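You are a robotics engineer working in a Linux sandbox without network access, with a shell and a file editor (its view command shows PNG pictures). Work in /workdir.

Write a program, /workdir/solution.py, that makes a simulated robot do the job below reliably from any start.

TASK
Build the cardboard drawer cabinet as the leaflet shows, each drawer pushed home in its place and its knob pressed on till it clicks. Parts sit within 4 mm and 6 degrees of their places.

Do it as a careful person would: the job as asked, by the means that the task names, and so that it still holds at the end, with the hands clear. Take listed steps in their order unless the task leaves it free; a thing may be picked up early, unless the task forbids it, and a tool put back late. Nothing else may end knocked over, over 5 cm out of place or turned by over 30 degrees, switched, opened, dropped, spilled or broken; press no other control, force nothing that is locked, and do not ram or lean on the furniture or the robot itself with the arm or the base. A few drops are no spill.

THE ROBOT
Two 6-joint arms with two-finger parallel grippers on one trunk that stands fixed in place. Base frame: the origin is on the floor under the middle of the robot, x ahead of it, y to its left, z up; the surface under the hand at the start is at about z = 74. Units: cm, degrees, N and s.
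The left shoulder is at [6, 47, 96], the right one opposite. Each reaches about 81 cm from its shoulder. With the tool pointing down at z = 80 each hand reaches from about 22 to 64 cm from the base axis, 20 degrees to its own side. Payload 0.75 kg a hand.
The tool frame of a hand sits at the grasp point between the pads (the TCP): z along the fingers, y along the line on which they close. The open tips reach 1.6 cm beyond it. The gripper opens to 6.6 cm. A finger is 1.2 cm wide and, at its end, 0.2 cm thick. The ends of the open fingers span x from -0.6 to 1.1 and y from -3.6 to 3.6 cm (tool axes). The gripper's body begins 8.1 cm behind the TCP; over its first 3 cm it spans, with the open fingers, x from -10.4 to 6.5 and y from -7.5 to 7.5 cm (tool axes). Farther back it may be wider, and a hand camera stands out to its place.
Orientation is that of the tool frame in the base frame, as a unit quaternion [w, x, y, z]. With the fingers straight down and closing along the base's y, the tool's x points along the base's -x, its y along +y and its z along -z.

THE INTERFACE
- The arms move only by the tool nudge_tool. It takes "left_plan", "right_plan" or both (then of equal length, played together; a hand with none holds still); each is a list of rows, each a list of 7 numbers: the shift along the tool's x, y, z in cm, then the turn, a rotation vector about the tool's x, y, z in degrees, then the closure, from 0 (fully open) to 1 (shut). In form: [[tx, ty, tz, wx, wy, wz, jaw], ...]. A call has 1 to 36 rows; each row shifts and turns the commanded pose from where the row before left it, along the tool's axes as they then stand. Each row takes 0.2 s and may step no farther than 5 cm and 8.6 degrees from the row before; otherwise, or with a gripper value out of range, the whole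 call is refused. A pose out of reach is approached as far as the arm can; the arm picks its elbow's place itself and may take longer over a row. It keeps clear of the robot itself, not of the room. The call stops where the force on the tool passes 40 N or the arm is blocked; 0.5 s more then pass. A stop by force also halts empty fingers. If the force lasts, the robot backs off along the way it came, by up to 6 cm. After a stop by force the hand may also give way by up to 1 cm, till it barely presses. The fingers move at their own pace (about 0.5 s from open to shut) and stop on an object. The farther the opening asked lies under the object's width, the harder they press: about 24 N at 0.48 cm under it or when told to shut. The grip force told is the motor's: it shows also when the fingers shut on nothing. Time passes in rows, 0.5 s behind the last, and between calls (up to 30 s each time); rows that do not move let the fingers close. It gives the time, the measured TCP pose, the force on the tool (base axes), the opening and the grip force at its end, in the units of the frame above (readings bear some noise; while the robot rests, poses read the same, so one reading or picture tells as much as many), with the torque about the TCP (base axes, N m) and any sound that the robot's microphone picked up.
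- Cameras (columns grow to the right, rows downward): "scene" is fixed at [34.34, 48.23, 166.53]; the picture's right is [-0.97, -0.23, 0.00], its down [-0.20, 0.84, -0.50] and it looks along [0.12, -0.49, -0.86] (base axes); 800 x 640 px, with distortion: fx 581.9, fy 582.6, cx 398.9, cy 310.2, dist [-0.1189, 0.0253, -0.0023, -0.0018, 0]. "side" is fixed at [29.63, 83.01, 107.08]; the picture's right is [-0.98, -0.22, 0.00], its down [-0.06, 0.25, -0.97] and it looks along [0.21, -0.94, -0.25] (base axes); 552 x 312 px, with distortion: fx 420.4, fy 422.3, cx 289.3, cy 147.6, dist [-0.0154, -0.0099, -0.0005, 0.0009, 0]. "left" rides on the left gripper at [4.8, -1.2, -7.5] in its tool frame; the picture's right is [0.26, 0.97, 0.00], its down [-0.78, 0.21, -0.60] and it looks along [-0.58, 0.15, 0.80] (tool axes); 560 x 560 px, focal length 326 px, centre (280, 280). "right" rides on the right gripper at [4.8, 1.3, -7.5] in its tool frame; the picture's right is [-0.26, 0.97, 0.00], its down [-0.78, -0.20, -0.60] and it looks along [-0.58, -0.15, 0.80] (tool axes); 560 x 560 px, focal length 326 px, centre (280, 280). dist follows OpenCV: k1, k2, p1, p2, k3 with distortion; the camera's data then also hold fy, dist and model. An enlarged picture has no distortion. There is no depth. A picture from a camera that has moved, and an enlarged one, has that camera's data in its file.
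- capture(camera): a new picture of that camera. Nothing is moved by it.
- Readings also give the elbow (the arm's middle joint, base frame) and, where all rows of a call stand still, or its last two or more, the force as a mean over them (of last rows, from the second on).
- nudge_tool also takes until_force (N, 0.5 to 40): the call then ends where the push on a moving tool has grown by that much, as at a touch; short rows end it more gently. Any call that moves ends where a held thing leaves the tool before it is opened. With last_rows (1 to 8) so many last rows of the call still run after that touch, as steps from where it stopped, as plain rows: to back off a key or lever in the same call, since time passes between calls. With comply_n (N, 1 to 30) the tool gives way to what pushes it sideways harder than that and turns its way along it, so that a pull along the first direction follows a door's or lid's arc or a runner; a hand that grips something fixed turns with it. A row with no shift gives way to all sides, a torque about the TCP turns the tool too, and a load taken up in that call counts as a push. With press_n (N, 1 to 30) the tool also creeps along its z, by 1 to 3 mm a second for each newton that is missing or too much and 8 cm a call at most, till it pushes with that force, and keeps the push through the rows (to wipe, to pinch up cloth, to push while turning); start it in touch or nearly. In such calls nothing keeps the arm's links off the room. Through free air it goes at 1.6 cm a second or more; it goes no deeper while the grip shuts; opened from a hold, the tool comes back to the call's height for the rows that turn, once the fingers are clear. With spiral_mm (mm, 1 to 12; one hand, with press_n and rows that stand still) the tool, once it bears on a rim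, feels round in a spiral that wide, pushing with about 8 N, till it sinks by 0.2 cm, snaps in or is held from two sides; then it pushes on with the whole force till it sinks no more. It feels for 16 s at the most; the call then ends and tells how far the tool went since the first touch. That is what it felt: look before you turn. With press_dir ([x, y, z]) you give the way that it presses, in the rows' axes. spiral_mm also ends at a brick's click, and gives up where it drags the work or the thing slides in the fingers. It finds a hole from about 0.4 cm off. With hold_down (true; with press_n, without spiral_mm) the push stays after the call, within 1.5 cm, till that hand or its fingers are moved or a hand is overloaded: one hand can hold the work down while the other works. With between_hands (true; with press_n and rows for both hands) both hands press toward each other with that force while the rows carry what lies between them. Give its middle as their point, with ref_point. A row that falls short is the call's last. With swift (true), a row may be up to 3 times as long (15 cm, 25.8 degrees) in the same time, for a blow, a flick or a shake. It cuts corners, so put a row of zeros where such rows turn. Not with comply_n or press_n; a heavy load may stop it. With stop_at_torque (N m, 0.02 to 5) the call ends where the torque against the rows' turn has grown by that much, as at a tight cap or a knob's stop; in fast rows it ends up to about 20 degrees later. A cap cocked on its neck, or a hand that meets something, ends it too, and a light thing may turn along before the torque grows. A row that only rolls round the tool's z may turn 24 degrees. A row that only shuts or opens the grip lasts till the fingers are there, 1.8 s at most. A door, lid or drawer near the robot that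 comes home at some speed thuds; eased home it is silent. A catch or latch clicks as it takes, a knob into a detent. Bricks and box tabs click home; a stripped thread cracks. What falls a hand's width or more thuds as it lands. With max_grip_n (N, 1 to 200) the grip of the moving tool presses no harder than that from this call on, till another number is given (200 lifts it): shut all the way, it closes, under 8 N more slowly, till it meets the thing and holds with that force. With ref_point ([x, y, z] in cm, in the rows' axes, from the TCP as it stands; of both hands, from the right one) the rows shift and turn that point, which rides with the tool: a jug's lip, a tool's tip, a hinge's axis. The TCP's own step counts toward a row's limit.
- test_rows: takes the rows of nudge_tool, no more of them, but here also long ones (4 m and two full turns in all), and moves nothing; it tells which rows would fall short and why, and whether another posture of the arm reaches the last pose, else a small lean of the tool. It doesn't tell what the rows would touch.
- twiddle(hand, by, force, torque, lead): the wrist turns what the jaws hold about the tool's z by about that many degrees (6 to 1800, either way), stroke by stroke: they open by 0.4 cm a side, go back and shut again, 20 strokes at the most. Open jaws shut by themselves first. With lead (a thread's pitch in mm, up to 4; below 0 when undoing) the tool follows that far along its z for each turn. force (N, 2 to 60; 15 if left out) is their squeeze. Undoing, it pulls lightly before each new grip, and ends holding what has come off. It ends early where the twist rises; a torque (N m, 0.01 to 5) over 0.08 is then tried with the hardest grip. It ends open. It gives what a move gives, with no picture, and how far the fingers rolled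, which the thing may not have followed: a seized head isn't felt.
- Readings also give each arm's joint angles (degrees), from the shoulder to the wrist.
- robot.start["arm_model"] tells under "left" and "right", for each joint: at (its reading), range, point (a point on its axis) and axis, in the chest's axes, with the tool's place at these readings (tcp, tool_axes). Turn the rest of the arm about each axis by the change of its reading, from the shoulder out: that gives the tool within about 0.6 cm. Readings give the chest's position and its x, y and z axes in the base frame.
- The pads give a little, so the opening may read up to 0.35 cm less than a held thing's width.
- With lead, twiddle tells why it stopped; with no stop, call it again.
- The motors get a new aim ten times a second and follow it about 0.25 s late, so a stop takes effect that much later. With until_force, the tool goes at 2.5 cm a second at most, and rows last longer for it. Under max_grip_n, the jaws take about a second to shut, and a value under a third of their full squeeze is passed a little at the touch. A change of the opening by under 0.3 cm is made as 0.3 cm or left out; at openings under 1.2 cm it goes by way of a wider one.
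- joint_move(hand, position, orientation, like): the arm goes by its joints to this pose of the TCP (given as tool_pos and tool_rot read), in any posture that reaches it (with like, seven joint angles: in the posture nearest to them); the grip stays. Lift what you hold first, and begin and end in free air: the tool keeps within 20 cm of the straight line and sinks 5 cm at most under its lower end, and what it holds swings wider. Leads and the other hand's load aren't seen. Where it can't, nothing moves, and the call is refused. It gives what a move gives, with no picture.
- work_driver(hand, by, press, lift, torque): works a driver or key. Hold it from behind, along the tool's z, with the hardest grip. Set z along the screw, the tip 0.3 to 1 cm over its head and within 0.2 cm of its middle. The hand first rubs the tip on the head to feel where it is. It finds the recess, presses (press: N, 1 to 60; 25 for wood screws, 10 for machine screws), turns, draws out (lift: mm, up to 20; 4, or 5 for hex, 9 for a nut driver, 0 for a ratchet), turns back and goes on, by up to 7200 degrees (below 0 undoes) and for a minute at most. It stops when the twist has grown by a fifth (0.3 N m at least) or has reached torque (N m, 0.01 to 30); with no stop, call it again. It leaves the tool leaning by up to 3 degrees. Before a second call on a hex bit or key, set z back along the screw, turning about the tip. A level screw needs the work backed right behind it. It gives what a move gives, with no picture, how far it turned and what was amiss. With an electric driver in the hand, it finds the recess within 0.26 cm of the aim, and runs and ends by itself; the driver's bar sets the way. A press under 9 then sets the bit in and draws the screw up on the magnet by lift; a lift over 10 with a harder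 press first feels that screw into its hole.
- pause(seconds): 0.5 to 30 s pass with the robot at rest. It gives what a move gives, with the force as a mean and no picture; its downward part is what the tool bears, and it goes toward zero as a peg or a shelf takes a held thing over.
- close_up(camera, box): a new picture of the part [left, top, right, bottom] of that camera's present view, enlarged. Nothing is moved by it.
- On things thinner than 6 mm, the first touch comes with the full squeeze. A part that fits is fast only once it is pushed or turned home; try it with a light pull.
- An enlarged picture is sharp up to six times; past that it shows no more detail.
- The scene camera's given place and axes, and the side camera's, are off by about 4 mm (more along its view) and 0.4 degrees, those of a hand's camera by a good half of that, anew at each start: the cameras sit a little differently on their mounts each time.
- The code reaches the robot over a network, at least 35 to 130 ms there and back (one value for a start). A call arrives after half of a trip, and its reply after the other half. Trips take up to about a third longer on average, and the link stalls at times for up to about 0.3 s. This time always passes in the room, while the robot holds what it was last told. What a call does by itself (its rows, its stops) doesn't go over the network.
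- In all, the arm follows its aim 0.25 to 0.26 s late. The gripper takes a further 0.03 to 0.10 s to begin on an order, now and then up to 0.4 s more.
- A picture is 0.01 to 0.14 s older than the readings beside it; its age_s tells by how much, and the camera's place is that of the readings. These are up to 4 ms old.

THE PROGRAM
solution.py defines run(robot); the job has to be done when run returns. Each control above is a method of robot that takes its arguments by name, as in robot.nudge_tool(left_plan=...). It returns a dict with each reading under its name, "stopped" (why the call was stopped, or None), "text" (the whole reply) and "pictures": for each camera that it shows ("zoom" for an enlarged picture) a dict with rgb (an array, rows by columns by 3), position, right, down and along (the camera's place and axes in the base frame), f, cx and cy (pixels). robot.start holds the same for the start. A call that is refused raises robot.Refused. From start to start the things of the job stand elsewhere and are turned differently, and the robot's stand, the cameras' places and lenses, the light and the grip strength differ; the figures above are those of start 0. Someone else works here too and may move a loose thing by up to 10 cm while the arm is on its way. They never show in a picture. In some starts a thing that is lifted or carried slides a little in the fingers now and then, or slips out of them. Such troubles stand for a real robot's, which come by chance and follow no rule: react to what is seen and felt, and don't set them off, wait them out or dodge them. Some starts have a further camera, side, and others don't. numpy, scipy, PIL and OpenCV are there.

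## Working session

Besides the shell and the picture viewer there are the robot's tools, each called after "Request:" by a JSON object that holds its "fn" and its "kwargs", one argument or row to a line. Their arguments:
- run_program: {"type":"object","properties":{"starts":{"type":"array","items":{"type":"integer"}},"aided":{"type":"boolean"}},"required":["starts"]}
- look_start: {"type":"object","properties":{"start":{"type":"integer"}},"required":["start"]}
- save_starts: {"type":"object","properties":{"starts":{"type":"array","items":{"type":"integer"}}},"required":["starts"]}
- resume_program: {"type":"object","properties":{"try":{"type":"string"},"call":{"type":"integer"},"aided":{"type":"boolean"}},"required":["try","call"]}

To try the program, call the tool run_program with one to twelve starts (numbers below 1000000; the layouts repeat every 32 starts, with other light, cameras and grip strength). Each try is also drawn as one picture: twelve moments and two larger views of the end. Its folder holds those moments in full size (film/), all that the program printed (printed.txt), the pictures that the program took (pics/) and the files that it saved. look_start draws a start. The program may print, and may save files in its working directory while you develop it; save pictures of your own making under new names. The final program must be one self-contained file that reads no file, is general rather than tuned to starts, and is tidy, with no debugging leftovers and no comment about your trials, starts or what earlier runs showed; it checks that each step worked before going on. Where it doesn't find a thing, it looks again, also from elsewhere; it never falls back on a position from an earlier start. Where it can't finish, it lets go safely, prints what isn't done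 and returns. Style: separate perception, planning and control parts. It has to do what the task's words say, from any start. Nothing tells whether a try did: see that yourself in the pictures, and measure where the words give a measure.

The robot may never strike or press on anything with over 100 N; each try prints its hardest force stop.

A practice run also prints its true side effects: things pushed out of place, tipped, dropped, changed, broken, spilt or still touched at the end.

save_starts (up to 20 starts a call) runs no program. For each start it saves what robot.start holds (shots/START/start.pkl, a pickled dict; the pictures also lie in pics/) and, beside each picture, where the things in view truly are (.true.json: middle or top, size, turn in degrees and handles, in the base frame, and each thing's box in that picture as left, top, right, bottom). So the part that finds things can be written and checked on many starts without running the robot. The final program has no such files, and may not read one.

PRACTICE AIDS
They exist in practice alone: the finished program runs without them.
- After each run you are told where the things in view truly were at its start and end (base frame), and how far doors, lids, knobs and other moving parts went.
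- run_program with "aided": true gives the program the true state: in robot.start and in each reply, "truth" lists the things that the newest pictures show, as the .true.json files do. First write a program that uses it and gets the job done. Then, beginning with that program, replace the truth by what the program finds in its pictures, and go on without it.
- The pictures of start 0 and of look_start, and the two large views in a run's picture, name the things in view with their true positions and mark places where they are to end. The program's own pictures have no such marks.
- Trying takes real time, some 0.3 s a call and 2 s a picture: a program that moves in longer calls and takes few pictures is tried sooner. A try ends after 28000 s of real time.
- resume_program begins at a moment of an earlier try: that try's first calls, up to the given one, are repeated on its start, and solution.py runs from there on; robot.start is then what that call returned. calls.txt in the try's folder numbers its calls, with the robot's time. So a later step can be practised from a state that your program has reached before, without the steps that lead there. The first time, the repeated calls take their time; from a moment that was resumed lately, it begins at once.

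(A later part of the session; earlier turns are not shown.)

View /workdir/v/a.png

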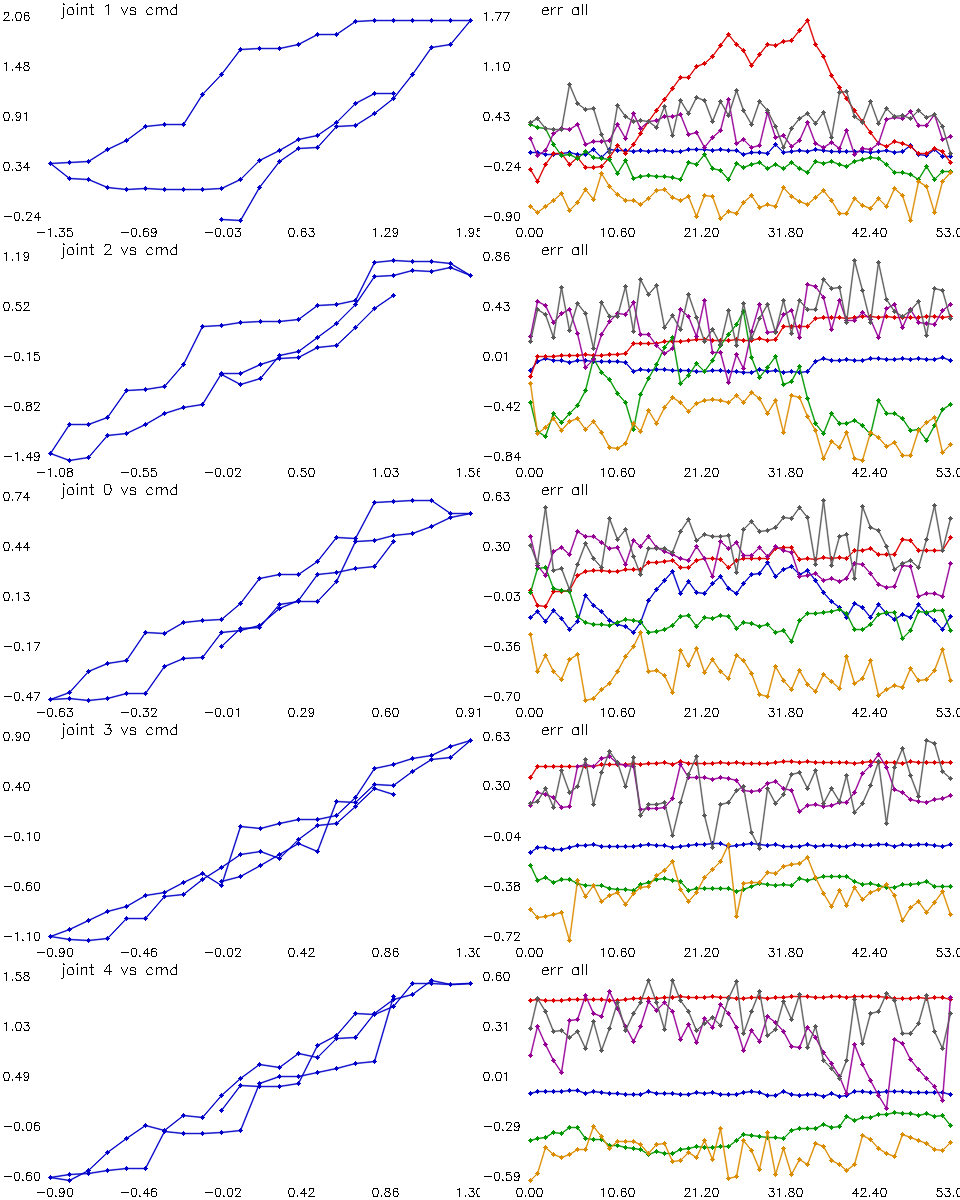

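```bash
cd /workdir && ls -la && ls src dev runs && wc -l src/*.py dev/*.py
```

```text
total 52
drwxr-xr-x  9 agent agent 4096 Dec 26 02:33 .
drwxr-xr-x 22 root  root  4096 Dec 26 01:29 ..
drwxr-xr-x  3 agent agent 4096 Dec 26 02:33 dev
-rw-r--r--  1 agent agent  760 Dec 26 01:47 mont.py
drwxr-xr-x  2 agent agent 4096 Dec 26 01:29 pics
-rw-r--r--  1 agent agent  759 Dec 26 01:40 rect_leaf.py
drwxr-xr-x 24 agent agent 4096 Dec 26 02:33 runs
drwxr-xr-x 34 agent agent 4096 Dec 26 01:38 shots
-rw-r--r--  1 agent agent  734 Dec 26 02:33 solution.py
drwxr-xr-x  3 agent agent 4096 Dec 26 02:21 src
drwxr-xr-x  3 agent agent 4096 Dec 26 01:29 start0
drwxr-xr-x  2 agent agent 4096 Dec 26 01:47 v
dev:
__pycache__
c6.py
e6.py
g2.py
g3.py
g4.py
g_drawer.py
g_finger.py
g_plinth.py
gfit.py
l6.py
m1.py
meas.py
p6.pkl
p6.py
pl9.py
plot.py
simple.py

runs:
003_start0
004_start0
005_start0
005_start1
005_start12
005_start26
005_start35
005_start46
005_start6
005_start7
006_start0
006_start19
006_start23
006_start5
007_start0
007_start19
008_start0
008_start19
009_start0
009_start19
010_start0
010_start19

src:
__pycache__
a_geometry.py
c_edges.py
f_kinematics.py
h_control.py
  213 src/a_geometry.py
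  246 src/c_edges.py
   88 src/f_kinematics.py
  128 src/h_control.py
   16 dev/c6.py
   27 dev/e6.py
   15 dev/g2.py
   35 dev/g3.py
   35 dev/g4.py
   27 dev/g_drawer.py
   20 dev/g_finger.py
   24 dev/g_plinth.py
   37 dev/gfit.py
    4 dev/l6.py
   19 dev/m1.py
   21 dev/meas.py
   33 dev/p6.py
   10 dev/pl9.py
   11 dev/plot.py
   33 dev/simple.py
 1042 total
```

```bash
cd /workdir && cat src/a_geometry.py src/c_edges.py
```

```text
import itertools
import math
from dataclasses import dataclass, field

import cv2
import numpy as np
from scipy import ndimage
from scipy.spatial.transform import Rotation

# =============================================================================
# Geometry: poses are 4 x 4 matrices, lengths are in cm
# =============================================================================

X, Y, Z = np.eye(3)
DEG = math.pi / 180


def unit(v):
    v = np.asarray(v, float)
    return v / np.maximum(np.linalg.norm(v, axis=-1, keepdims=True), 1e-12)


def pose(position=(0, 0, 0), rotation=None):
    T = np.eye(4)
    T[:3, 3] = position
    if rotation is not None:
        T[:3, :3] = rotation
    return T


def shift(x=0.0, y=0.0, z=0.0):
    return pose((x, y, z))


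def rotation(vector):
    return cv2.Rodrigues(np.asarray(vector, float))[0]


def rotation_vector(R):
    return Rotation.from_matrix(R[..., :3, :3]).as_rotvec()


def turn(axis, degrees):
    return pose(rotation=rotation(np.asarray(axis, float) * degrees * DEG))


def inverse(T):
    out = np.zeros_like(T)
    out[..., :3, :3] = np.swapaxes(T[..., :3, :3], -1, -2)
    out[..., :3, 3] = -np.einsum("...ji,...j->...i", T[..., :3, :3], T[..., :3, 3])
    out[..., 3, 3] = 1
    return out


def apply(T, points):
    return np.asarray(points, float) @ T[:3, :3].T + T[:3, 3]


def moved(T, step):
    """T after a small step (shift, rotation vector) along its own axes."""
    return T @ pose(step[:3], rotation(step[3:]))


def step_between(A, B):
    """The step along A's axes that leads to B."""
    D = inverse(A) @ B
    return np.concatenate([D[..., :3, 3], rotation_vector(D)], axis=-1)


def gap_between(A, B):
    """Distance (cm) and angle (degrees) between two poses."""
    step = step_between(A, B)
    return np.linalg.norm(step[:3]), np.linalg.norm(step[3:]) / DEG


def blend(A, B, share):
    return moved(A, share * step_between(A, B))


def lifted(T, vector):
    """T shifted along the world's axes."""
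    return pose(vector) @ T


def heading(vector):
    return math.degrees(math.atan2(vector[1], vector[0]))


def direction(degrees):
    return np.array([math.cos(degrees * DEG), math.sin(degrees * DEG), 0.0])


def flat_pose(x, y, z, yaw):
    return shift(x, y, z) @ turn(Z, yaw)


def frame(position, z_axis, y_axis):
    z_axis = unit(z_axis)
    x_axis = unit(np.cross(y_axis, z_axis))
    return pose(position, np.column_stack([x_axis, np.cross(z_axis, x_axis), z_axis]))


def cross_matrix(v):
    return np.array([[0, -v[2], v[1]], [v[2], 0, -v[0]], [-v[1], v[0], 0.0]])


def step_map(T):
    """Maps a step along the axes of A to the same motion as a step of A @ T."""
    Rt = T[:3, :3].T
    return np.block([[Rt, -Rt @ cross_matrix(T[:3, 3])], [np.zeros((3, 3)), Rt]])


def tone(rgb):
    """Brightness and two colour ratios, as logarithms."""
    rgb = np.asarray(rgb, np.float32)
    r, g, b = np.moveaxis(np.log(rgb + 16), -1, 0)
    return np.stack([np.log(rgb.mean(-1) + 12), 1.3 * (r - g), (r + g) / 2 - b], axis=-1)


@dataclass
class Solid:
    """A convex piece with a paint for each face. Of a round one only the outline shows as an edge."""

    vertices: np.ndarray
    faces: list
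    paints: list
    round: bool = False

    def placed(self, T):
        return Solid(apply(T, self.vertices), self.faces, self.paints, self.round)


def loft(rings, paint, round=False, cap=None):
    """A solid through rings of points; cap is another paint for the last ring's face."""
    n, m = len(rings[0]), len(rings)
    faces = [list(range(n)), list(range((m - 1) * n, m * n))]
    for k, i in itertools.product(range(m - 1), range(n)):
        j = (i + 1) % n
        faces.append([k * n + i, k * n + j, (k + 1) * n + j, (k + 1) * n + i])
    return Solid(np.concatenate(rings).astype(float), faces, [paint, cap or paint] + [paint] * (len(faces) - 2), round)


def prism(outline, axis, span, paint, cap=None):
    """The outline (in the two other axes, in their order) drawn out along an axis."""
    return loft([np.insert(np.array(outline, float), axis, w, axis=1) for w in span], paint, cap=cap)


def box(xs, ys, zs, paint, top=None):
    return prism([(xs[0], ys[0]), (xs[1], ys[0]), (xs[1], ys[1]), (xs[0], ys[1])], 2, zs, paint, top)


def lathe(profile, paint, sides=20):
    """A body of revolution about z from (radius, height) pairs."""
    a = np.arange(sides) * 2 * math.pi / sides
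    swell = 2 / (1 + math.cos(math.pi / sides))
    rings = [np.column_stack([swell * r * np.cos(a), swell * r * np.sin(a), np.full(sides, h)]) for r, h in profile]
    return loft(rings, paint, round=True)


class Shape:
    """A rigid thing made of convex pieces, with its face planes and edges."""

    def __init__(self, solids):
        self.solids = solids
        planes, first, paints, ends, sides, creases = [], [], [], [], [], []
        for solid in solids:
            first.append(len(planes))
            paints += solid.paints
            V, middle, owner = solid.vertices, solid.vertices.mean(0), {}
            for face in solid.faces:
                P = V[face]
                normal = unit(np.cross(P, np.roll(P, -1, 0)).sum(0))
                normal *= np.sign(normal @ (P[0] - middle))
                planes.append([*normal, -normal @ P.mean(0)])
                for i, j in zip(face, face[1:] + face[:1]):
                    other = owner.pop((min(i, j), max(i, j)), None)
                    if other is None:
                        owner[min(i, j), max(i, j)] = normal
                    else:
                        ends.append([V[i], V[j]])
                        sides.append([normal, other])
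                        creases.append(not solid.round or normal @ other < 0.4)
        self.planes, self.first, self.tones = np.array(planes), np.array(first), tone(paints)
        self.ends, self.sides, self.creases = np.array(ends), np.array(sides), np.array(creases)
        self.vertices = np.concatenate([s.vertices for s in solids])
        self.low, self.high = self.vertices.min(0), self.vertices.max(0)
        self.middle = (self.low + self.high) / 2
        self.radius = np.linalg.norm(self.vertices - self.middle, axis=1).max()
        self.planes32 = self.planes.astype(np.float32)

    def cast(self, origin, rays, shrink=0.0):
        """For rays origin + t * ray: the t of the first hit (inf for none) and the plane hit."""
        reach = np.full(len(rays), np.inf)
        plane = np.zeros(len(rays), int)
        to_middle = self.middle - origin
        along = rays @ to_middle / np.einsum("ij,ij->i", rays, rays)
        near = np.flatnonzero(np.linalg.norm(rays * along[:, None] - to_middle, axis=1) < self.radius + abs(shrink))
        if len(near) == 0:
            return reach, plane
        height = (self.planes[:, :3] @ origin + self.planes[:, 3] + shrink).astype(np.float32)
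        rate = self.planes32[:, :3] @ rays[near].T.astype(np.float32)
        rate[np.abs(rate) < 1e-7] = 1e-7
        t = -height[:, None] / rate
        entry, leave = np.where(rate < 0, t, -np.inf), np.where(rate > 0, t, np.inf)
        t_in, t_out = np.maximum.reduceat(entry, self.first), np.minimum.reduceat(leave, self.first)
        best = np.where((t_in < t_out) & (t_out > 0), t_in, np.inf).min(0)
        reach[near], plane[near] = best, np.argmax(entry == best, axis=0)
        return reach, plane

    def clearance(self, points):
        """A lower bound of each point's distance from the shape; below 0 inside it."""
        height = self.planes32[:, :3] @ points.T.astype(np.float32) + self.planes32[:, 3:]
        return np.maximum.reduceat(height, self.first).min(0)
from a_geometry import *  # dev

# =============================================================================
# Perception, part 1: fitting a known shape to the edges in a picture
# =============================================================================


class View:
    """A picture without distortion, with the camera's pose as it was given."""

    def __init__(self, picture, camera):
        self.camera = camera
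        u, _, vt = np.linalg.svd(np.column_stack([picture["right"], picture["down"], picture["along"]]))
        self.given = pose(picture["position"], u @ vt)
        self.f, self.centre = float(picture["f"]), np.array([picture["cx"], picture["cy"]]) - 0.5
        self.rgb = np.ascontiguousarray(picture["rgb"])
        self.size = np.array(self.rgb.shape[1::-1])
        if picture.get("dist") is not None:
            K = np.array([[self.f, 0, self.centre[0]], [0, self.f, self.centre[1]], [0, 0, 1]])
            lens = K.copy()
            lens[1, 1] = picture.get("fy", self.f)
            maps = cv2.initUndistortRectifyMap(lens, np.array(picture["dist"], float), None, K, tuple(self.size), cv2.CV_32FC1)
            self.rgb = cv2.remap(self.rgb, *maps, cv2.INTER_CUBIC, borderMode=cv2.BORDER_REPLICATE)
        self.levels = []

    def level(self, n):
        """The picture's tones at 1 / 2**n of its size."""
        if not self.levels:
            self.levels.append(tone(cv2.GaussianBlur(self.rgb.astype(np.float32), (0, 0), 0.8)))
        while len(self.levels) <= n:
            self.levels.append(cv2.pyrDown(self.levels[-1]))
        return self.levels[n]

    def project(self, points):
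        """Pixels of points that are given in the camera's axes."""
        return self.f * points[..., :2] / np.maximum(points[..., 2:], 0.1) + self.centre

    def rays(self, pixels):
        xy = (np.asarray(pixels, float) - self.centre) / self.f
        return np.concatenate([xy, np.ones_like(xy[..., :1])], axis=-1)

    def inside(self, pixels, margin=2):
        return np.all((pixels >= margin) & (pixels <= self.size - 1 - margin), axis=-1)


def hidden(points, blockers, shrink=0.02):
    """Which points (camera axes) lie behind one of the (shape, pose in the camera) pairs."""
    covered = np.zeros(len(points), bool)
    for shape, T in blockers:
        back = inverse(T)
        covered |= shape.cast(back[:3, 3], points @ back[:3, :3].T, shrink)[0] < 1
    return covered


@dataclass
class Outline:
    """Points on the visible edges of a shape, and how a step of the shape moves them across."""

    points: np.ndarray
    pixels: np.ndarray
    normals: np.ndarray
    slopes: np.ndarray
    edge: np.ndarray
    share: np.ndarray


def outline_of(view, shape, T, blockers=(), count=500, spacing=4.0):
    eye = inverse(T)[:3, 3]
    facing = np.einsum("esk,ek->es", shape.sides, eye - shape.ends[:, 0]) > 0
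    edges = np.flatnonzero(np.where(shape.creases, facing.any(1), facing[:, 0] != facing[:, 1]))
    ends = apply(T, shape.ends[edges])
    ahead = (ends[..., 2] > 0.5).any(1)
    edges, ends = edges[ahead], ends[ahead]
    lengths = np.minimum(np.linalg.norm(np.diff(view.project(ends), axis=1)[:, 0], axis=1), 3 * view.size.max())
    spacing = max(spacing, lengths.sum() / (4 * count))
    n = np.floor(lengths / spacing + 0.6).astype(int)
    edge = np.repeat(edges, n)
    share = (np.arange(n.sum()) - np.repeat(np.cumsum(n) - n, n) + 0.5) / np.repeat(n, n)
    run = shape.ends[edge, 1] - shape.ends[edge, 0]
    points = shape.ends[edge, 0] + share[:, None] * run
    seen = apply(T, points)
    keep = np.flatnonzero((seen[:, 2] > 1) & view.inside(view.project(seen), 4))
    keep = keep[~hidden(seen[keep], [(shape, T), *blockers])]
    if len(keep) > count:
        keep = keep[np.linspace(0, len(keep) - 1, count).astype(int)]
    points, seen, run = points[keep], seen[keep], run[keep] @ T[:3, :3].T
    tangents = unit(run[:, :2] - seen[:, :2] * (run[:, 2] / seen[:, 2])[:, None])
    normals = np.column_stack([-tangents[:, 1], tangents[:, 0]])
    push = np.column_stack([normals, -(normals * seen[:, :2]).sum(1) / seen[:, 2]]) * (view.f / seen[:, 2:])
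    push = push @ T[:3, :3]
    return Outline(points, view.project(seen), normals, np.hstack([push, np.cross(points, push)]), edge[keep], share[keep])


def expected_tones(view, pixels, scene):
    """The tone of the nearest thing at each pixel, lit from above; nan where nothing is known."""
    rays = view.rays(pixels.reshape(-1, 2))
    nearest, tones = np.full(len(rays), np.inf), np.full((len(rays), 3), np.nan)
    normals = np.zeros((len(rays), 3))
    for shape, T in scene:
        back = inverse(T)
        reach, plane = shape.cast(back[:3, 3], rays @ back[:3, :3].T)
        front = np.flatnonzero((reach < nearest) & (reach > 0))
        nearest[front], tones[front] = reach[front], shape.tones[plane[front]]
        normals[front] = shape.planes[plane[front], :3] @ (view.given @ T)[:3, :3].T
    tones[:, 0] += 0.6 * (np.maximum(normals[:, 2], -0.5) - 1)
    size = pixels.shape[:-1]
    return tones.reshape(*size, 3), normals.reshape(*size, 3), np.minimum(nearest, 1e4).reshape(size)


@dataclass
class Peaks:
    """For each outline point the edges found across it (offset in pixels, strength from 0 to 1), and its worth."""

    offsets: np.ndarray
    strengths: np.ndarray
    worth: np.ndarray


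def edge_peaks(view, outline, scene, level, reach, keep):
    """Looks across each outline point for edges with the tones that the scene would have on both sides."""
    taps = np.array([-2.2, -1.1, -0.25, 0.25, 1.1, 2.2])
    wanted, facing, depth = expected_tones(view, outline.pixels[:, None] + 2**level * taps[:, None] * outline.normals[:, None], scene)
    jumps = np.nan_to_num(np.linalg.norm(np.diff(wanted, axis=1), axis=2), nan=0.4)
    jumps += 0.15 * np.linalg.norm(np.diff(facing, axis=1), axis=2) + 0.12 * (np.abs(np.diff(depth, axis=1)) > 0.3 + 0.01 * 2**level * depth[:, 1:])
    jumps *= [0.4, 1, 1, 1, 0.4]
    bias = jumps @ (taps[1:] + taps[:-1]) / 2 / (jumps.sum(1) + 1e-6)
    worth = np.minimum(jumps.sum(1) / 0.45, 1) * np.minimum(2.5 * jumps[:, 2] / (jumps.sum(1) + 1e-6), 1)
    low, high = (wanted[:, 0] + wanted[:, 1]) / 2, (wanted[:, 4] + wanted[:, 5]) / 2

    across = np.arange(-reach - 2, reach + 3, dtype=np.float32)
    normals = outline.normals.astype(np.float32)
    line = (outline.pixels / 2**level + bias[:, None] * normals).astype(np.float32)[:, None] + across[:, None] * normals[:, None]
    along = normals[:, None, ::-1] * np.float32([1, -1])
    image = view.level(level)
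    rows = [cv2.remap(image, line + np.float32(d) * along, None, cv2.INTER_LINEAR, borderMode=cv2.BORDER_REPLICATE) for d in (-3, -1.5, 0, 1.5, 3)]
    profile = sum(rows) / len(rows)
    slope = np.linalg.norm(profile[:, 2:] - profile[:, :-2], axis=2) / 2
    sideways = np.linalg.norm(rows[3] + rows[4] - rows[0] - rows[1], axis=2)[:, 2:-2] / 9
    before, here, after = slope[:, :-2], slope[:, 1:-1], slope[:, 2:]
    clean = np.maximum(here - 0.7 * sideways, 0) ** 2
    strength = np.where((here > before) & (here >= after), clean / (clean + 0.02**2), 0)
    offset = across[2:-2] + 0.5 * (before - after) / np.minimum(before - 2 * here + after, -1e-9)

    seen_low, seen_high = profile[:, :-4], profile[:, 4:]
    change, due = seen_high - seen_low, np.nan_to_num(high - low)[:, None]
    known = np.isfinite(high - low)[:, :1]
    due_colour = np.linalg.norm(due[..., 1:], axis=2)
    wrong = known * (np.linalg.norm(change[..., 1:] - 0.8 * due[..., 1:], axis=2) / (0.12 + 0.3 * due_colour + 0.12 * np.abs(change[..., 0]))) ** 2
    wrong += 8 * np.minimum(due[..., 0] ** 2, 0.3) * (change[..., 0] * due[..., 0] < 0) / (1 + 4 * due_colour)
    for seen, side in ((seen_low, low), (seen_high, high)):
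        miss = np.nan_to_num(np.linalg.norm(seen[..., 1:] - side[:, None, 1:], axis=2))
        wrong += (np.maximum(miss - 0.2 - 0.3 * np.nan_to_num(np.linalg.norm(side[:, None, 1:], axis=2)), 0) / 0.2) ** 2
    strength *= 0.06 + 0.94 * np.exp(-0.5 * wrong)
    best = np.argsort(-strength, axis=1)[:, :keep]
    return Peaks(np.take_along_axis(offset, best, 1).clip(-reach - 1, reach + 1), np.take_along_axis(strength, best, 1), worth)


@dataclass
class Fit:
    """A shape's pose in the camera's axes, with what the edges alone tell about it."""

    pose: np.ndarray
    information: np.ndarray
    pull: np.ndarray
    support: float
    count: int

    @property
    def score(self):
        return (self.support - 0.25) * self.count


def climb(slopes, peaks, steps, mean, stiffness, widths, weight):
    """Improves several guesses of the step at once, over ever narrower edges."""
    for width in widths:
        miss = peaks.offsets[None] - (steps @ slopes.T)[:, :, None]
        likely = peaks.strengths[None] * np.exp(-0.5 * (miss / width) ** 2)
        total = likely.sum(2)
        trust = weight * peaks.worth / (total + 0.15) / width**2
        information = np.einsum("gn,ni,nj->gij", total * trust, slopes, slopes, optimize=True)
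        pull = ((likely * miss).sum(2) * trust) @ slopes
        change = np.linalg.solve(information + stiffness, (pull + (mean - steps) @ stiffness)[..., None])[..., 0]
        steps = steps + change
    off = steps - mean
    merit = weight * np.log1p(likely.max(2) / 0.15) @ peaks.worth - 0.5 * np.einsum("gi,ij,gj->g", off, stiffness, off)
    return steps, merit, information, pull - np.einsum("gij,gj->gi", information, change), likely.max(2)


def best_guesses(slopes, peaks, reach, mean, covariance, rng, count):
    """Draws steps from the prior and returns distinct ones that put most of the outline on edges."""
    pick = np.linspace(0, len(slopes) - 1, min(len(slopes), 160)).astype(int)
    slopes, offsets, strengths = slopes[pick], peaks.offsets[pick], peaks.strengths[pick]
    grid = np.arange(-reach - 6, reach + 7)
    table = (strengths[:, :, None] * np.exp(-0.5 * ((offsets[:, :, None] - grid) / 1.8) ** 2)).max(1)
    table = (np.log1p(table / 0.3) * peaks.worth[pick, None]).astype(np.float32)
    table -= 0.5 * ndimage.uniform_filter1d(table, 15, axis=1)
    root = np.linalg.cholesky(covariance + 1e-12 * np.eye(6))
    white = rng.normal(size=(2500, 6)) * rng.uniform(0.3, 1.6, (2500, 1))
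    white[0] = 0
    for spread in (0.3, 0.12, None):
        moves = ((mean + white @ root.T) @ slopes.T).astype(np.float32)
        cells = np.clip(np.rint(moves - grid[0]), 0, len(grid) - 1).astype(int)
        merit = table[np.arange(len(slopes)), cells].mean(1) - 0.003 * (white**2).sum(1)
        chosen = []
        for i in np.argsort(-merit)[:300]:
            if not chosen or np.sqrt(((moves[chosen] - moves[i]) ** 2).mean(1)).min() > 1.2:
                chosen.append(i)
                if len(chosen) == (20 if spread else count):
                    break
        white = white[chosen]
        if spread:
            white = np.concatenate([white, np.repeat(white, 50, 0) + spread * rng.normal(size=(50 * len(white), 6))])
    return mean + white @ root.T


def fit_shape(view, shape, prior, covariance, blockers=(), search=True):
    """The pose near the prior (camera axes; covariance along the shape's axes) at which shape and picture agree best."""
    rng = np.random.default_rng(1)
    stiffness = np.linalg.inv(covariance + 1e-10 * np.eye(6))
    T, doubt, level = prior, covariance, None
    for _ in range(7):
        outline = outline_of(view, shape, T, blockers, spacing=3.0)
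        n = len(outline.points)
        if n < 12:
            return Fit(prior, np.zeros((6, 6)), np.zeros(6), 0.0, n)
        spread = 3 * np.sqrt(np.percentile(np.einsum("ni,ij,nj->n", outline.slopes, doubt, outline.slopes), 80))
        first, last = level is None, level == 0
        extent = np.ptp(outline.pixels, axis=0).max()
        coarsest = int(np.clip(np.log2(max(extent, 1) / 45), 0, 3))
        level = int(np.clip(np.ceil(np.log2(max(spread, 1) / 24)), 0, coarsest)) if first else max(level - 1, 0)
        reach = int(np.clip(spread / 2**level, 4, 60))
        peaks = edge_peaks(view, outline, [(shape, T), *blockers], level, reach, min(3 + reach // 4, 12))
        slopes, mean = outline.slopes / 2**level, step_between(T, prior)
        weight = min(1.0, 60 / n)
        if search and not last and reach > 4:
            steps = best_guesses(slopes, peaks, reach, mean * first, doubt, rng, 8)
        else:
            steps = np.zeros((1, 6))
        widths = (1.0, 0.8, 0.7, 0.7) if last else (2.0, 1.6, 1.3, 1.0, 1.0, 0.8, 0.8)
        steps, merit, information, pull, hits = climb(slopes, peaks, steps, mean, stiffness, widths, weight)
        k = np.argmax(merit)
        T = moved(T, steps[k])
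        if last:
            break
        doubt = np.linalg.inv(stiffness + information[k] * 2.0 / (weight * n * 3))
    return Fit(T, information[k], pull[k], float(hits[k] @ peaks.worth / (peaks.worth.sum() + 1)), int(peaks.worth.sum()))
```

```bash
cd /workdir && cat src/f_kinematics.py src/h_control.py dev/simple.py
```

```text
from a_geometry import *  # dev

# =============================================================================
# Planning, part 1: the arms' kinematics
# Joint angles (radians) count alike for both arms: waist, shoulder, elbow,
# forearm roll, wrist pitch, wrist roll.
# =============================================================================

UPPER_ARM, UPPER_BEND, FOREARM, HAND_LENGTH = 30.594, 11.31 * DEG, 30.0, 19.95
JOINT_LOW = np.array([-170, -100, 24, -168, -100, -168]) * DEG
JOINT_HIGH = np.array([170, 68, 172, 168, 122, 168]) * DEG
TOOL_IN_WRIST = np.array([[0, 0, 1], [0, 1, 0], [-1, 0, 0.0]])


def about(axis, angles):
    """Rotation matrices about the x (0), y (1) or z (2) axis."""
    c, s = np.cos(angles), np.sin(angles)
    i, j = (axis + 1) % 3, (axis + 2) % 3
    R = np.zeros((*np.shape(angles), 3, 3))
    R[..., axis, axis], R[..., i, i], R[..., j, j], R[..., i, j], R[..., j, i] = 1, c, c, -s, s
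    return R


class Kinematics:
    def __init__(self, side, start):
        self.shoulder = np.array(start["chest position"]) + start["arm_model"][side]["point"][1]
        self.signs = np.array([-1, 1, 1, -1, 1, -1]) if side == "left" else np.ones(6)

    def from_reading(self, angles):
        return np.delete(angles, 2) * self.signs * DEG

    def chain(self, q):
        """The tool's pose, and a point on each joint's axis with that axis."""
        q = np.asarray(q, float)
        waist = about(2, q[..., 0])
        lean = q[..., 1] + UPPER_BEND
        elbow = self.shoulder + UPPER_ARM * (waist[..., 0] * np.sin(lean)[..., None] + Z * np.cos(lean)[..., None])
        fore = waist @ about(1, q[..., 1] + q[..., 2] - math.pi / 2)
        wrist = elbow + FOREARM * fore[..., 0]
        rolled = fore @ about(0, q[..., 3])
        pitched = rolled @ about(1, q[..., 4])
        T = np.zeros((*q.shape[:-1], 4, 4))
        T[..., :3, :3], T[..., :3, 3], T[..., 3, 3] = pitched @ about(0, q[..., 5]) @ TOOL_IN_WRIST, wrist + HAND_LENGTH * pitched[..., 0], 1
        base = np.broadcast_to(self.shoulder, elbow.shape)
        points = np.stack([base, base, elbow, wrist, wrist, wrist], axis=-2)
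        axes = np.stack([waist[..., 2], waist[..., 1], waist[..., 1], fore[..., 0], rolled[..., 1], pitched[..., 0]], axis=-2)
        return T, points, axes

    def tool(self, q):
        return self.chain(q)[0]

    def jacobian(self, q):
        """How each joint steps the tool along the tool's own axes."""
        T, points, axes = self.chain(q)
        return np.vstack([(np.cross(axes, T[:3, 3] - points) @ T[:3, :3]).T, (axes @ T[:3, :3]).T])

    def solve(self, T, flipped=False):
        """Joint angles for tool poses, with the wrist bent down or (flipped) up; nan out of reach."""
        wrist = T[..., :3, 3] - HAND_LENGTH * T[..., :3, 2] - self.shoulder
        out, span = np.hypot(wrist[..., 0], wrist[..., 1]), np.linalg.norm(wrist, axis=-1)
        with np.errstate(invalid="ignore"):
            bend = np.arccos((span**2 - UPPER_ARM**2 - FOREARM**2) / (2 * UPPER_ARM * FOREARM))
        lean = np.arctan2(out, wrist[..., 2]) - np.arctan2(FOREARM * np.sin(bend), UPPER_ARM + FOREARM * np.cos(bend))
        waist = np.arctan2(wrist[..., 1], wrist[..., 0])
        fore = about(2, waist) @ about(1, lean + bend - math.pi / 2)
        W = np.swapaxes(fore, -1, -2) @ T[..., :3, :3] @ TOOL_IN_WRIST.T
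        s = np.where(flipped, -1.0, 1.0)
        roll, spin = np.arctan2(s * W[..., 1, 0], -s * W[..., 2, 0]), np.arctan2(s * W[..., 0, 1], s * W[..., 0, 2])
        return np.stack([waist, lean - UPPER_BEND, bend + UPPER_BEND, roll, s * np.arccos(W[..., 0, 0].clip(-1, 1)), spin], axis=-1)

    def nearest(self, T, like):
        """The solution for one pose that lies nearest to the given angles."""
        both = np.array([self.solve(T), self.solve(T, True)])
        both = like + (both - like + math.pi) % (2 * math.pi) - math.pi
        return both[np.argmin(np.nan_to_num(np.abs(both - like).sum(1), nan=99))]

    def refine(self, q, T, elbow):
        """The angles near the coarsely read q that agree best with the read tool pose and elbow."""
        tool, points, axes = self.chain(q)
        swing = np.cross(axes, points[2] - points).T * [1, 1, 0, 0, 0, 0]
        weights = np.array([1, 1, 1, 5, 5, 5, 1, 1, 1])
        J = np.vstack([self.jacobian(q), swing]) * weights[:, None]
        miss = np.concatenate([step_between(tool, T), elbow - points[2]]) * weights
        return q + np.linalg.solve(J.T @ J + 36 * np.eye(6), J.T @ miss)


def within_range(q, margin=0.0):
    return np.all((q >= JOINT_LOW + margin) & (q <= JOINT_HIGH - margin), axis=-1)
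from f_kinematics import *  # dev

# =============================================================================
# Control, part 1: driving one arm along joint paths
# =============================================================================

FULL_OPENING = 6.6
ROW_SHIFT, ROW_TURN, ROW_JOINT = 4.4, 7.6 * DEG, 11 * DEG


def read_pose(reply, side):
    w, x, y, z = reply[side + "_tool_rot"]
    return pose(reply[side + "_tool_pos"], Rotation.from_quat([x, y, z, w]).as_matrix())


class Friction:
    """Learns for each joint how far its command has to lead it: a bias, plus a gap in the direction of travel."""

    def __init__(self):
        self.state = np.array([[0, -0.3, 0.1, 0, -0.2, 0], [0.1, 0.7, 0.4, 0.2, 0.25, 0.35]]).T * DEG
        self.doubt = np.array([np.diag([0.3, 0.12]) ** 2 * DEG**2] * 6)

    def lead(self, sense):
        return self.state[:, 0] + sense * self.state[:, 1]

    def travel(self, angle):
        self.doubt[:, 0, 0] += min(0.012 * angle, 0.4 * DEG) ** 2 + (0.02 * DEG) ** 2
        self.doubt[:, 1, 1] += min(0.002 * angle, 0.05 * DEG) ** 2

    def learn(self, joint, sense, lead):
        h = np.array([1, sense])
        gain = self.doubt[joint] @ h / (h @ self.doubt[joint] @ h + (0.03 * DEG) ** 2)
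        self.state[joint] += gain * (lead - h @ self.state[joint])
        self.state[joint, 1] = np.clip(self.state[joint, 1], 0.02 * DEG, 1.1 * DEG)
        self.doubt[joint] -= np.outer(gain, h @ self.doubt[joint])


class Arm:
    """One arm. Joint angles here are those that the motors read."""

    def __init__(self, robot, side):
        self.robot, self.side = robot, side
        self.kinematics = Kinematics(side, robot.start)
        self.friction = Friction()
        self.closure = 0.0
        self.take(robot.start)
        self.rebase()

    def take(self, reply):
        self.read = read_pose(reply, self.side)
        self.q = self.kinematics.refine(self.kinematics.from_reading(reply[self.side + "_joint angles"]), self.read, reply[self.side + "_elbow"])
        self.opening = reply[self.side + "_opening"]
        self.force = np.array(reply[self.side + "_ft_force"])

    def rebase(self):
        self.command, self.sense = self.q.copy(), np.zeros(6)
        self.aim = self.read

    def send(self, poses, **options):
        """Commands the poses, one a row; returns the last reply."""
        for first in range(0, len(poses), 36):
            rows = []
            for T in poses[first : first + 36]:
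                step, self.aim = step_between(self.aim, T), T
                rows.append([*map(float, step[:3]), *map(float, step[3:] / DEG), float(self.closure)])
            reply = self.robot.nudge_tool(**{self.side + "_plan": rows}, **options)
            self.take(reply)
            if reply["stopped"]:
                self.rebase()
                break
        return reply

    def timed(self, path, pace):
        """Points on a joint path, one a row, that start and end gently; pace is the share of the top speed."""
        fine = [path[:1]] + [np.linspace(a, b, 2 + int(np.abs(b - a).max() / DEG))[1:] for a, b in zip(path, path[1:])]
        fine = np.concatenate(fine)
        poses = self.kinematics.tool(fine)
        steps = step_between(poses[:-1], poses[1:])
        effort = np.max([np.linalg.norm(steps[:, :3], axis=1) / ROW_SHIFT, np.linalg.norm(steps[:, 3:], axis=1) / ROW_TURN, np.abs(np.diff(fine, axis=0)).max(1) / ROW_JOINT], axis=0)
        clock = np.concatenate([[0], np.cumsum(effort / pace + 1e-9)])
        speeds = np.ones(1)
        while speeds.sum() < clock[-1]:
            rows = np.arange(len(speeds) + 1)
            speeds = np.minimum(1, 0.4 * (1 + np.minimum(rows, rows[::-1])))
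        marks = np.cumsum(speeds) / speeds.sum() * clock[-1]
        return np.column_stack([np.interp(marks, clock, joint) for joint in fine.T])

    def follow(self, path, pace=1.0, free=True, rest=1, **options):
        """Goes through the joint angles of the path. In free air the arm's lag teaches the friction model."""
        before = self.q
        points = self.timed(np.array([before, *path]), 0.9 * pace)
        self.friction.travel(np.abs(points[-1] - before).sum())
        commands, last = [], before
        for q in points:
            self.sense = np.clip(self.sense + (q - last) / (0.015 * DEG), -1, 1)
            commands.append(q + self.friction.lead(self.sense))
            last = q
        commands, self.command = self.split([self.command, *commands]), commands[-1]
        reply = self.send(list(self.kinematics.tool(commands + commands[-1:] * rest)), **options)
        if free and not reply["stopped"]:
            for joint in np.flatnonzero(np.abs(self.sense) == 1):
                stuck = abs(self.q[joint] - before[joint]) < 0.25 * abs(last[joint] - before[joint])
                self.friction.learn(joint, self.sense[joint], self.command[joint] - self.q[joint] + stuck * self.sense[joint] * 0.08 * DEG)
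        return reply

    def split(self, commands):
        """The commands after the first, with more put between those that are too far apart for a row."""
        rows = []
        for a, b in zip(commands, commands[1:]):
            distance, angle = gap_between(*self.kinematics.tool([a, b]))
            rows += list(np.linspace(a, b, 2 + int(max(distance / 4.8, angle / 8.3)))[1:])
        return rows

    def settle(self, q, point=(0, 0, 0), within=0.06, tries=4):
        """Corrects the joints until the point (tool axes) and what lies near it are where q puts them."""
        for attempt in range(tries + 1):
            slopes = step_map(shift(*point)) @ self.kinematics.jacobian(q) * np.array([1, 1, 1, 6, 6, 6])[:, None]
            miss = np.linalg.norm(slopes @ (q - self.q))
            if miss < within or attempt == tries:
                break
            matters = np.linalg.norm(slopes, axis=0) * np.abs(q - self.q) > 0.35 * within
            if self.follow([np.where(matters, q, self.q)], rest=1)["stopped"]:
                break
        return miss

    def grip(self, opening, **options):
        self.closure = float(np.clip(1 - opening / FULL_OPENING, 0, 1))
        return self.send([self.aim], **options)
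import sys,pickle,time
sys.path.insert(0,'/workdir/src')
from f_kinematics import *
CAM={}
for s,sg in (('left',1),('right',-1)):
    CAM[s]=pose((4.8,-1.25*sg,-7.5),frame((0,0,0),(-.58,.15*sg,.8),(-.78,.205*sg,-.6))[:3,:3])
def rpose(r,h):
    q=r[h+'_tool_rot']; return pose(r[h+'_tool_pos'],Rotation.from_quat([q[1],q[2],q[3],q[0]]).as_matrix())
def tool(p,az,tilt,roll=0):
    return pose(p)@turn(Z,az)@turn(Y,-tilt)@turn(Y,180)@turn(Z,roll)
class Arm:
    def __init__(s,robot,h):
        s.robot,s.h=robot,h; s.k=Kinematics(h,robot.start); s.cmd=rpose(robot.start,h); s.jaw=0
        s.qc=s.k.nearest(s.cmd,s.k.from_reading(robot.start[h+'_joint angles'])); s.r=robot.start
    def rows(s,Ts,**kw):
        rows=[]
        for T in Ts:
            d=step_between(s.cmd,T); s.cmd=T; rows.append([*map(float,d[:3]),*map(float,d[3:]/DEG),s.jaw])
        for i in range(0,len(rows),36): s.r=s.robot.nudge_tool(**{s.h+'_plan':rows[i:i+36]},**kw)
        s.qc=s.k.nearest(s.cmd,s.qc)
        if s.r['stopped']: print('STOP',s.r['stopped'])
        return s.r
    def goq(s,q,wait=1):
        n=1
        while True:
            Q=s.qc+(q-s.qc)*np.linspace(0,1,n+1)[:,None]; T=s.k.tool(Q); d=step_between(T[:-1],T[1:])
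            if np.linalg.norm(d[:,:3],axis=1).max()<4 and np.linalg.norm(d[:,3:],axis=1).max()<8*DEG and np.abs(q-s.qc).max()/n<12*DEG: break
            n+=1
        s.qc=q
        return s.rows(list(T[1:])+[T[-1]]*wait)
    def line(s,T,step=3,wait=1,**kw):
        d,a=gap_between(s.cmd,T); n=int(max(d/step,a/6))+1; A=s.cmd
        return s.rows([blend(A,T,(i+1)/n) for i in range(n)]+[T]*wait,**kw)
```

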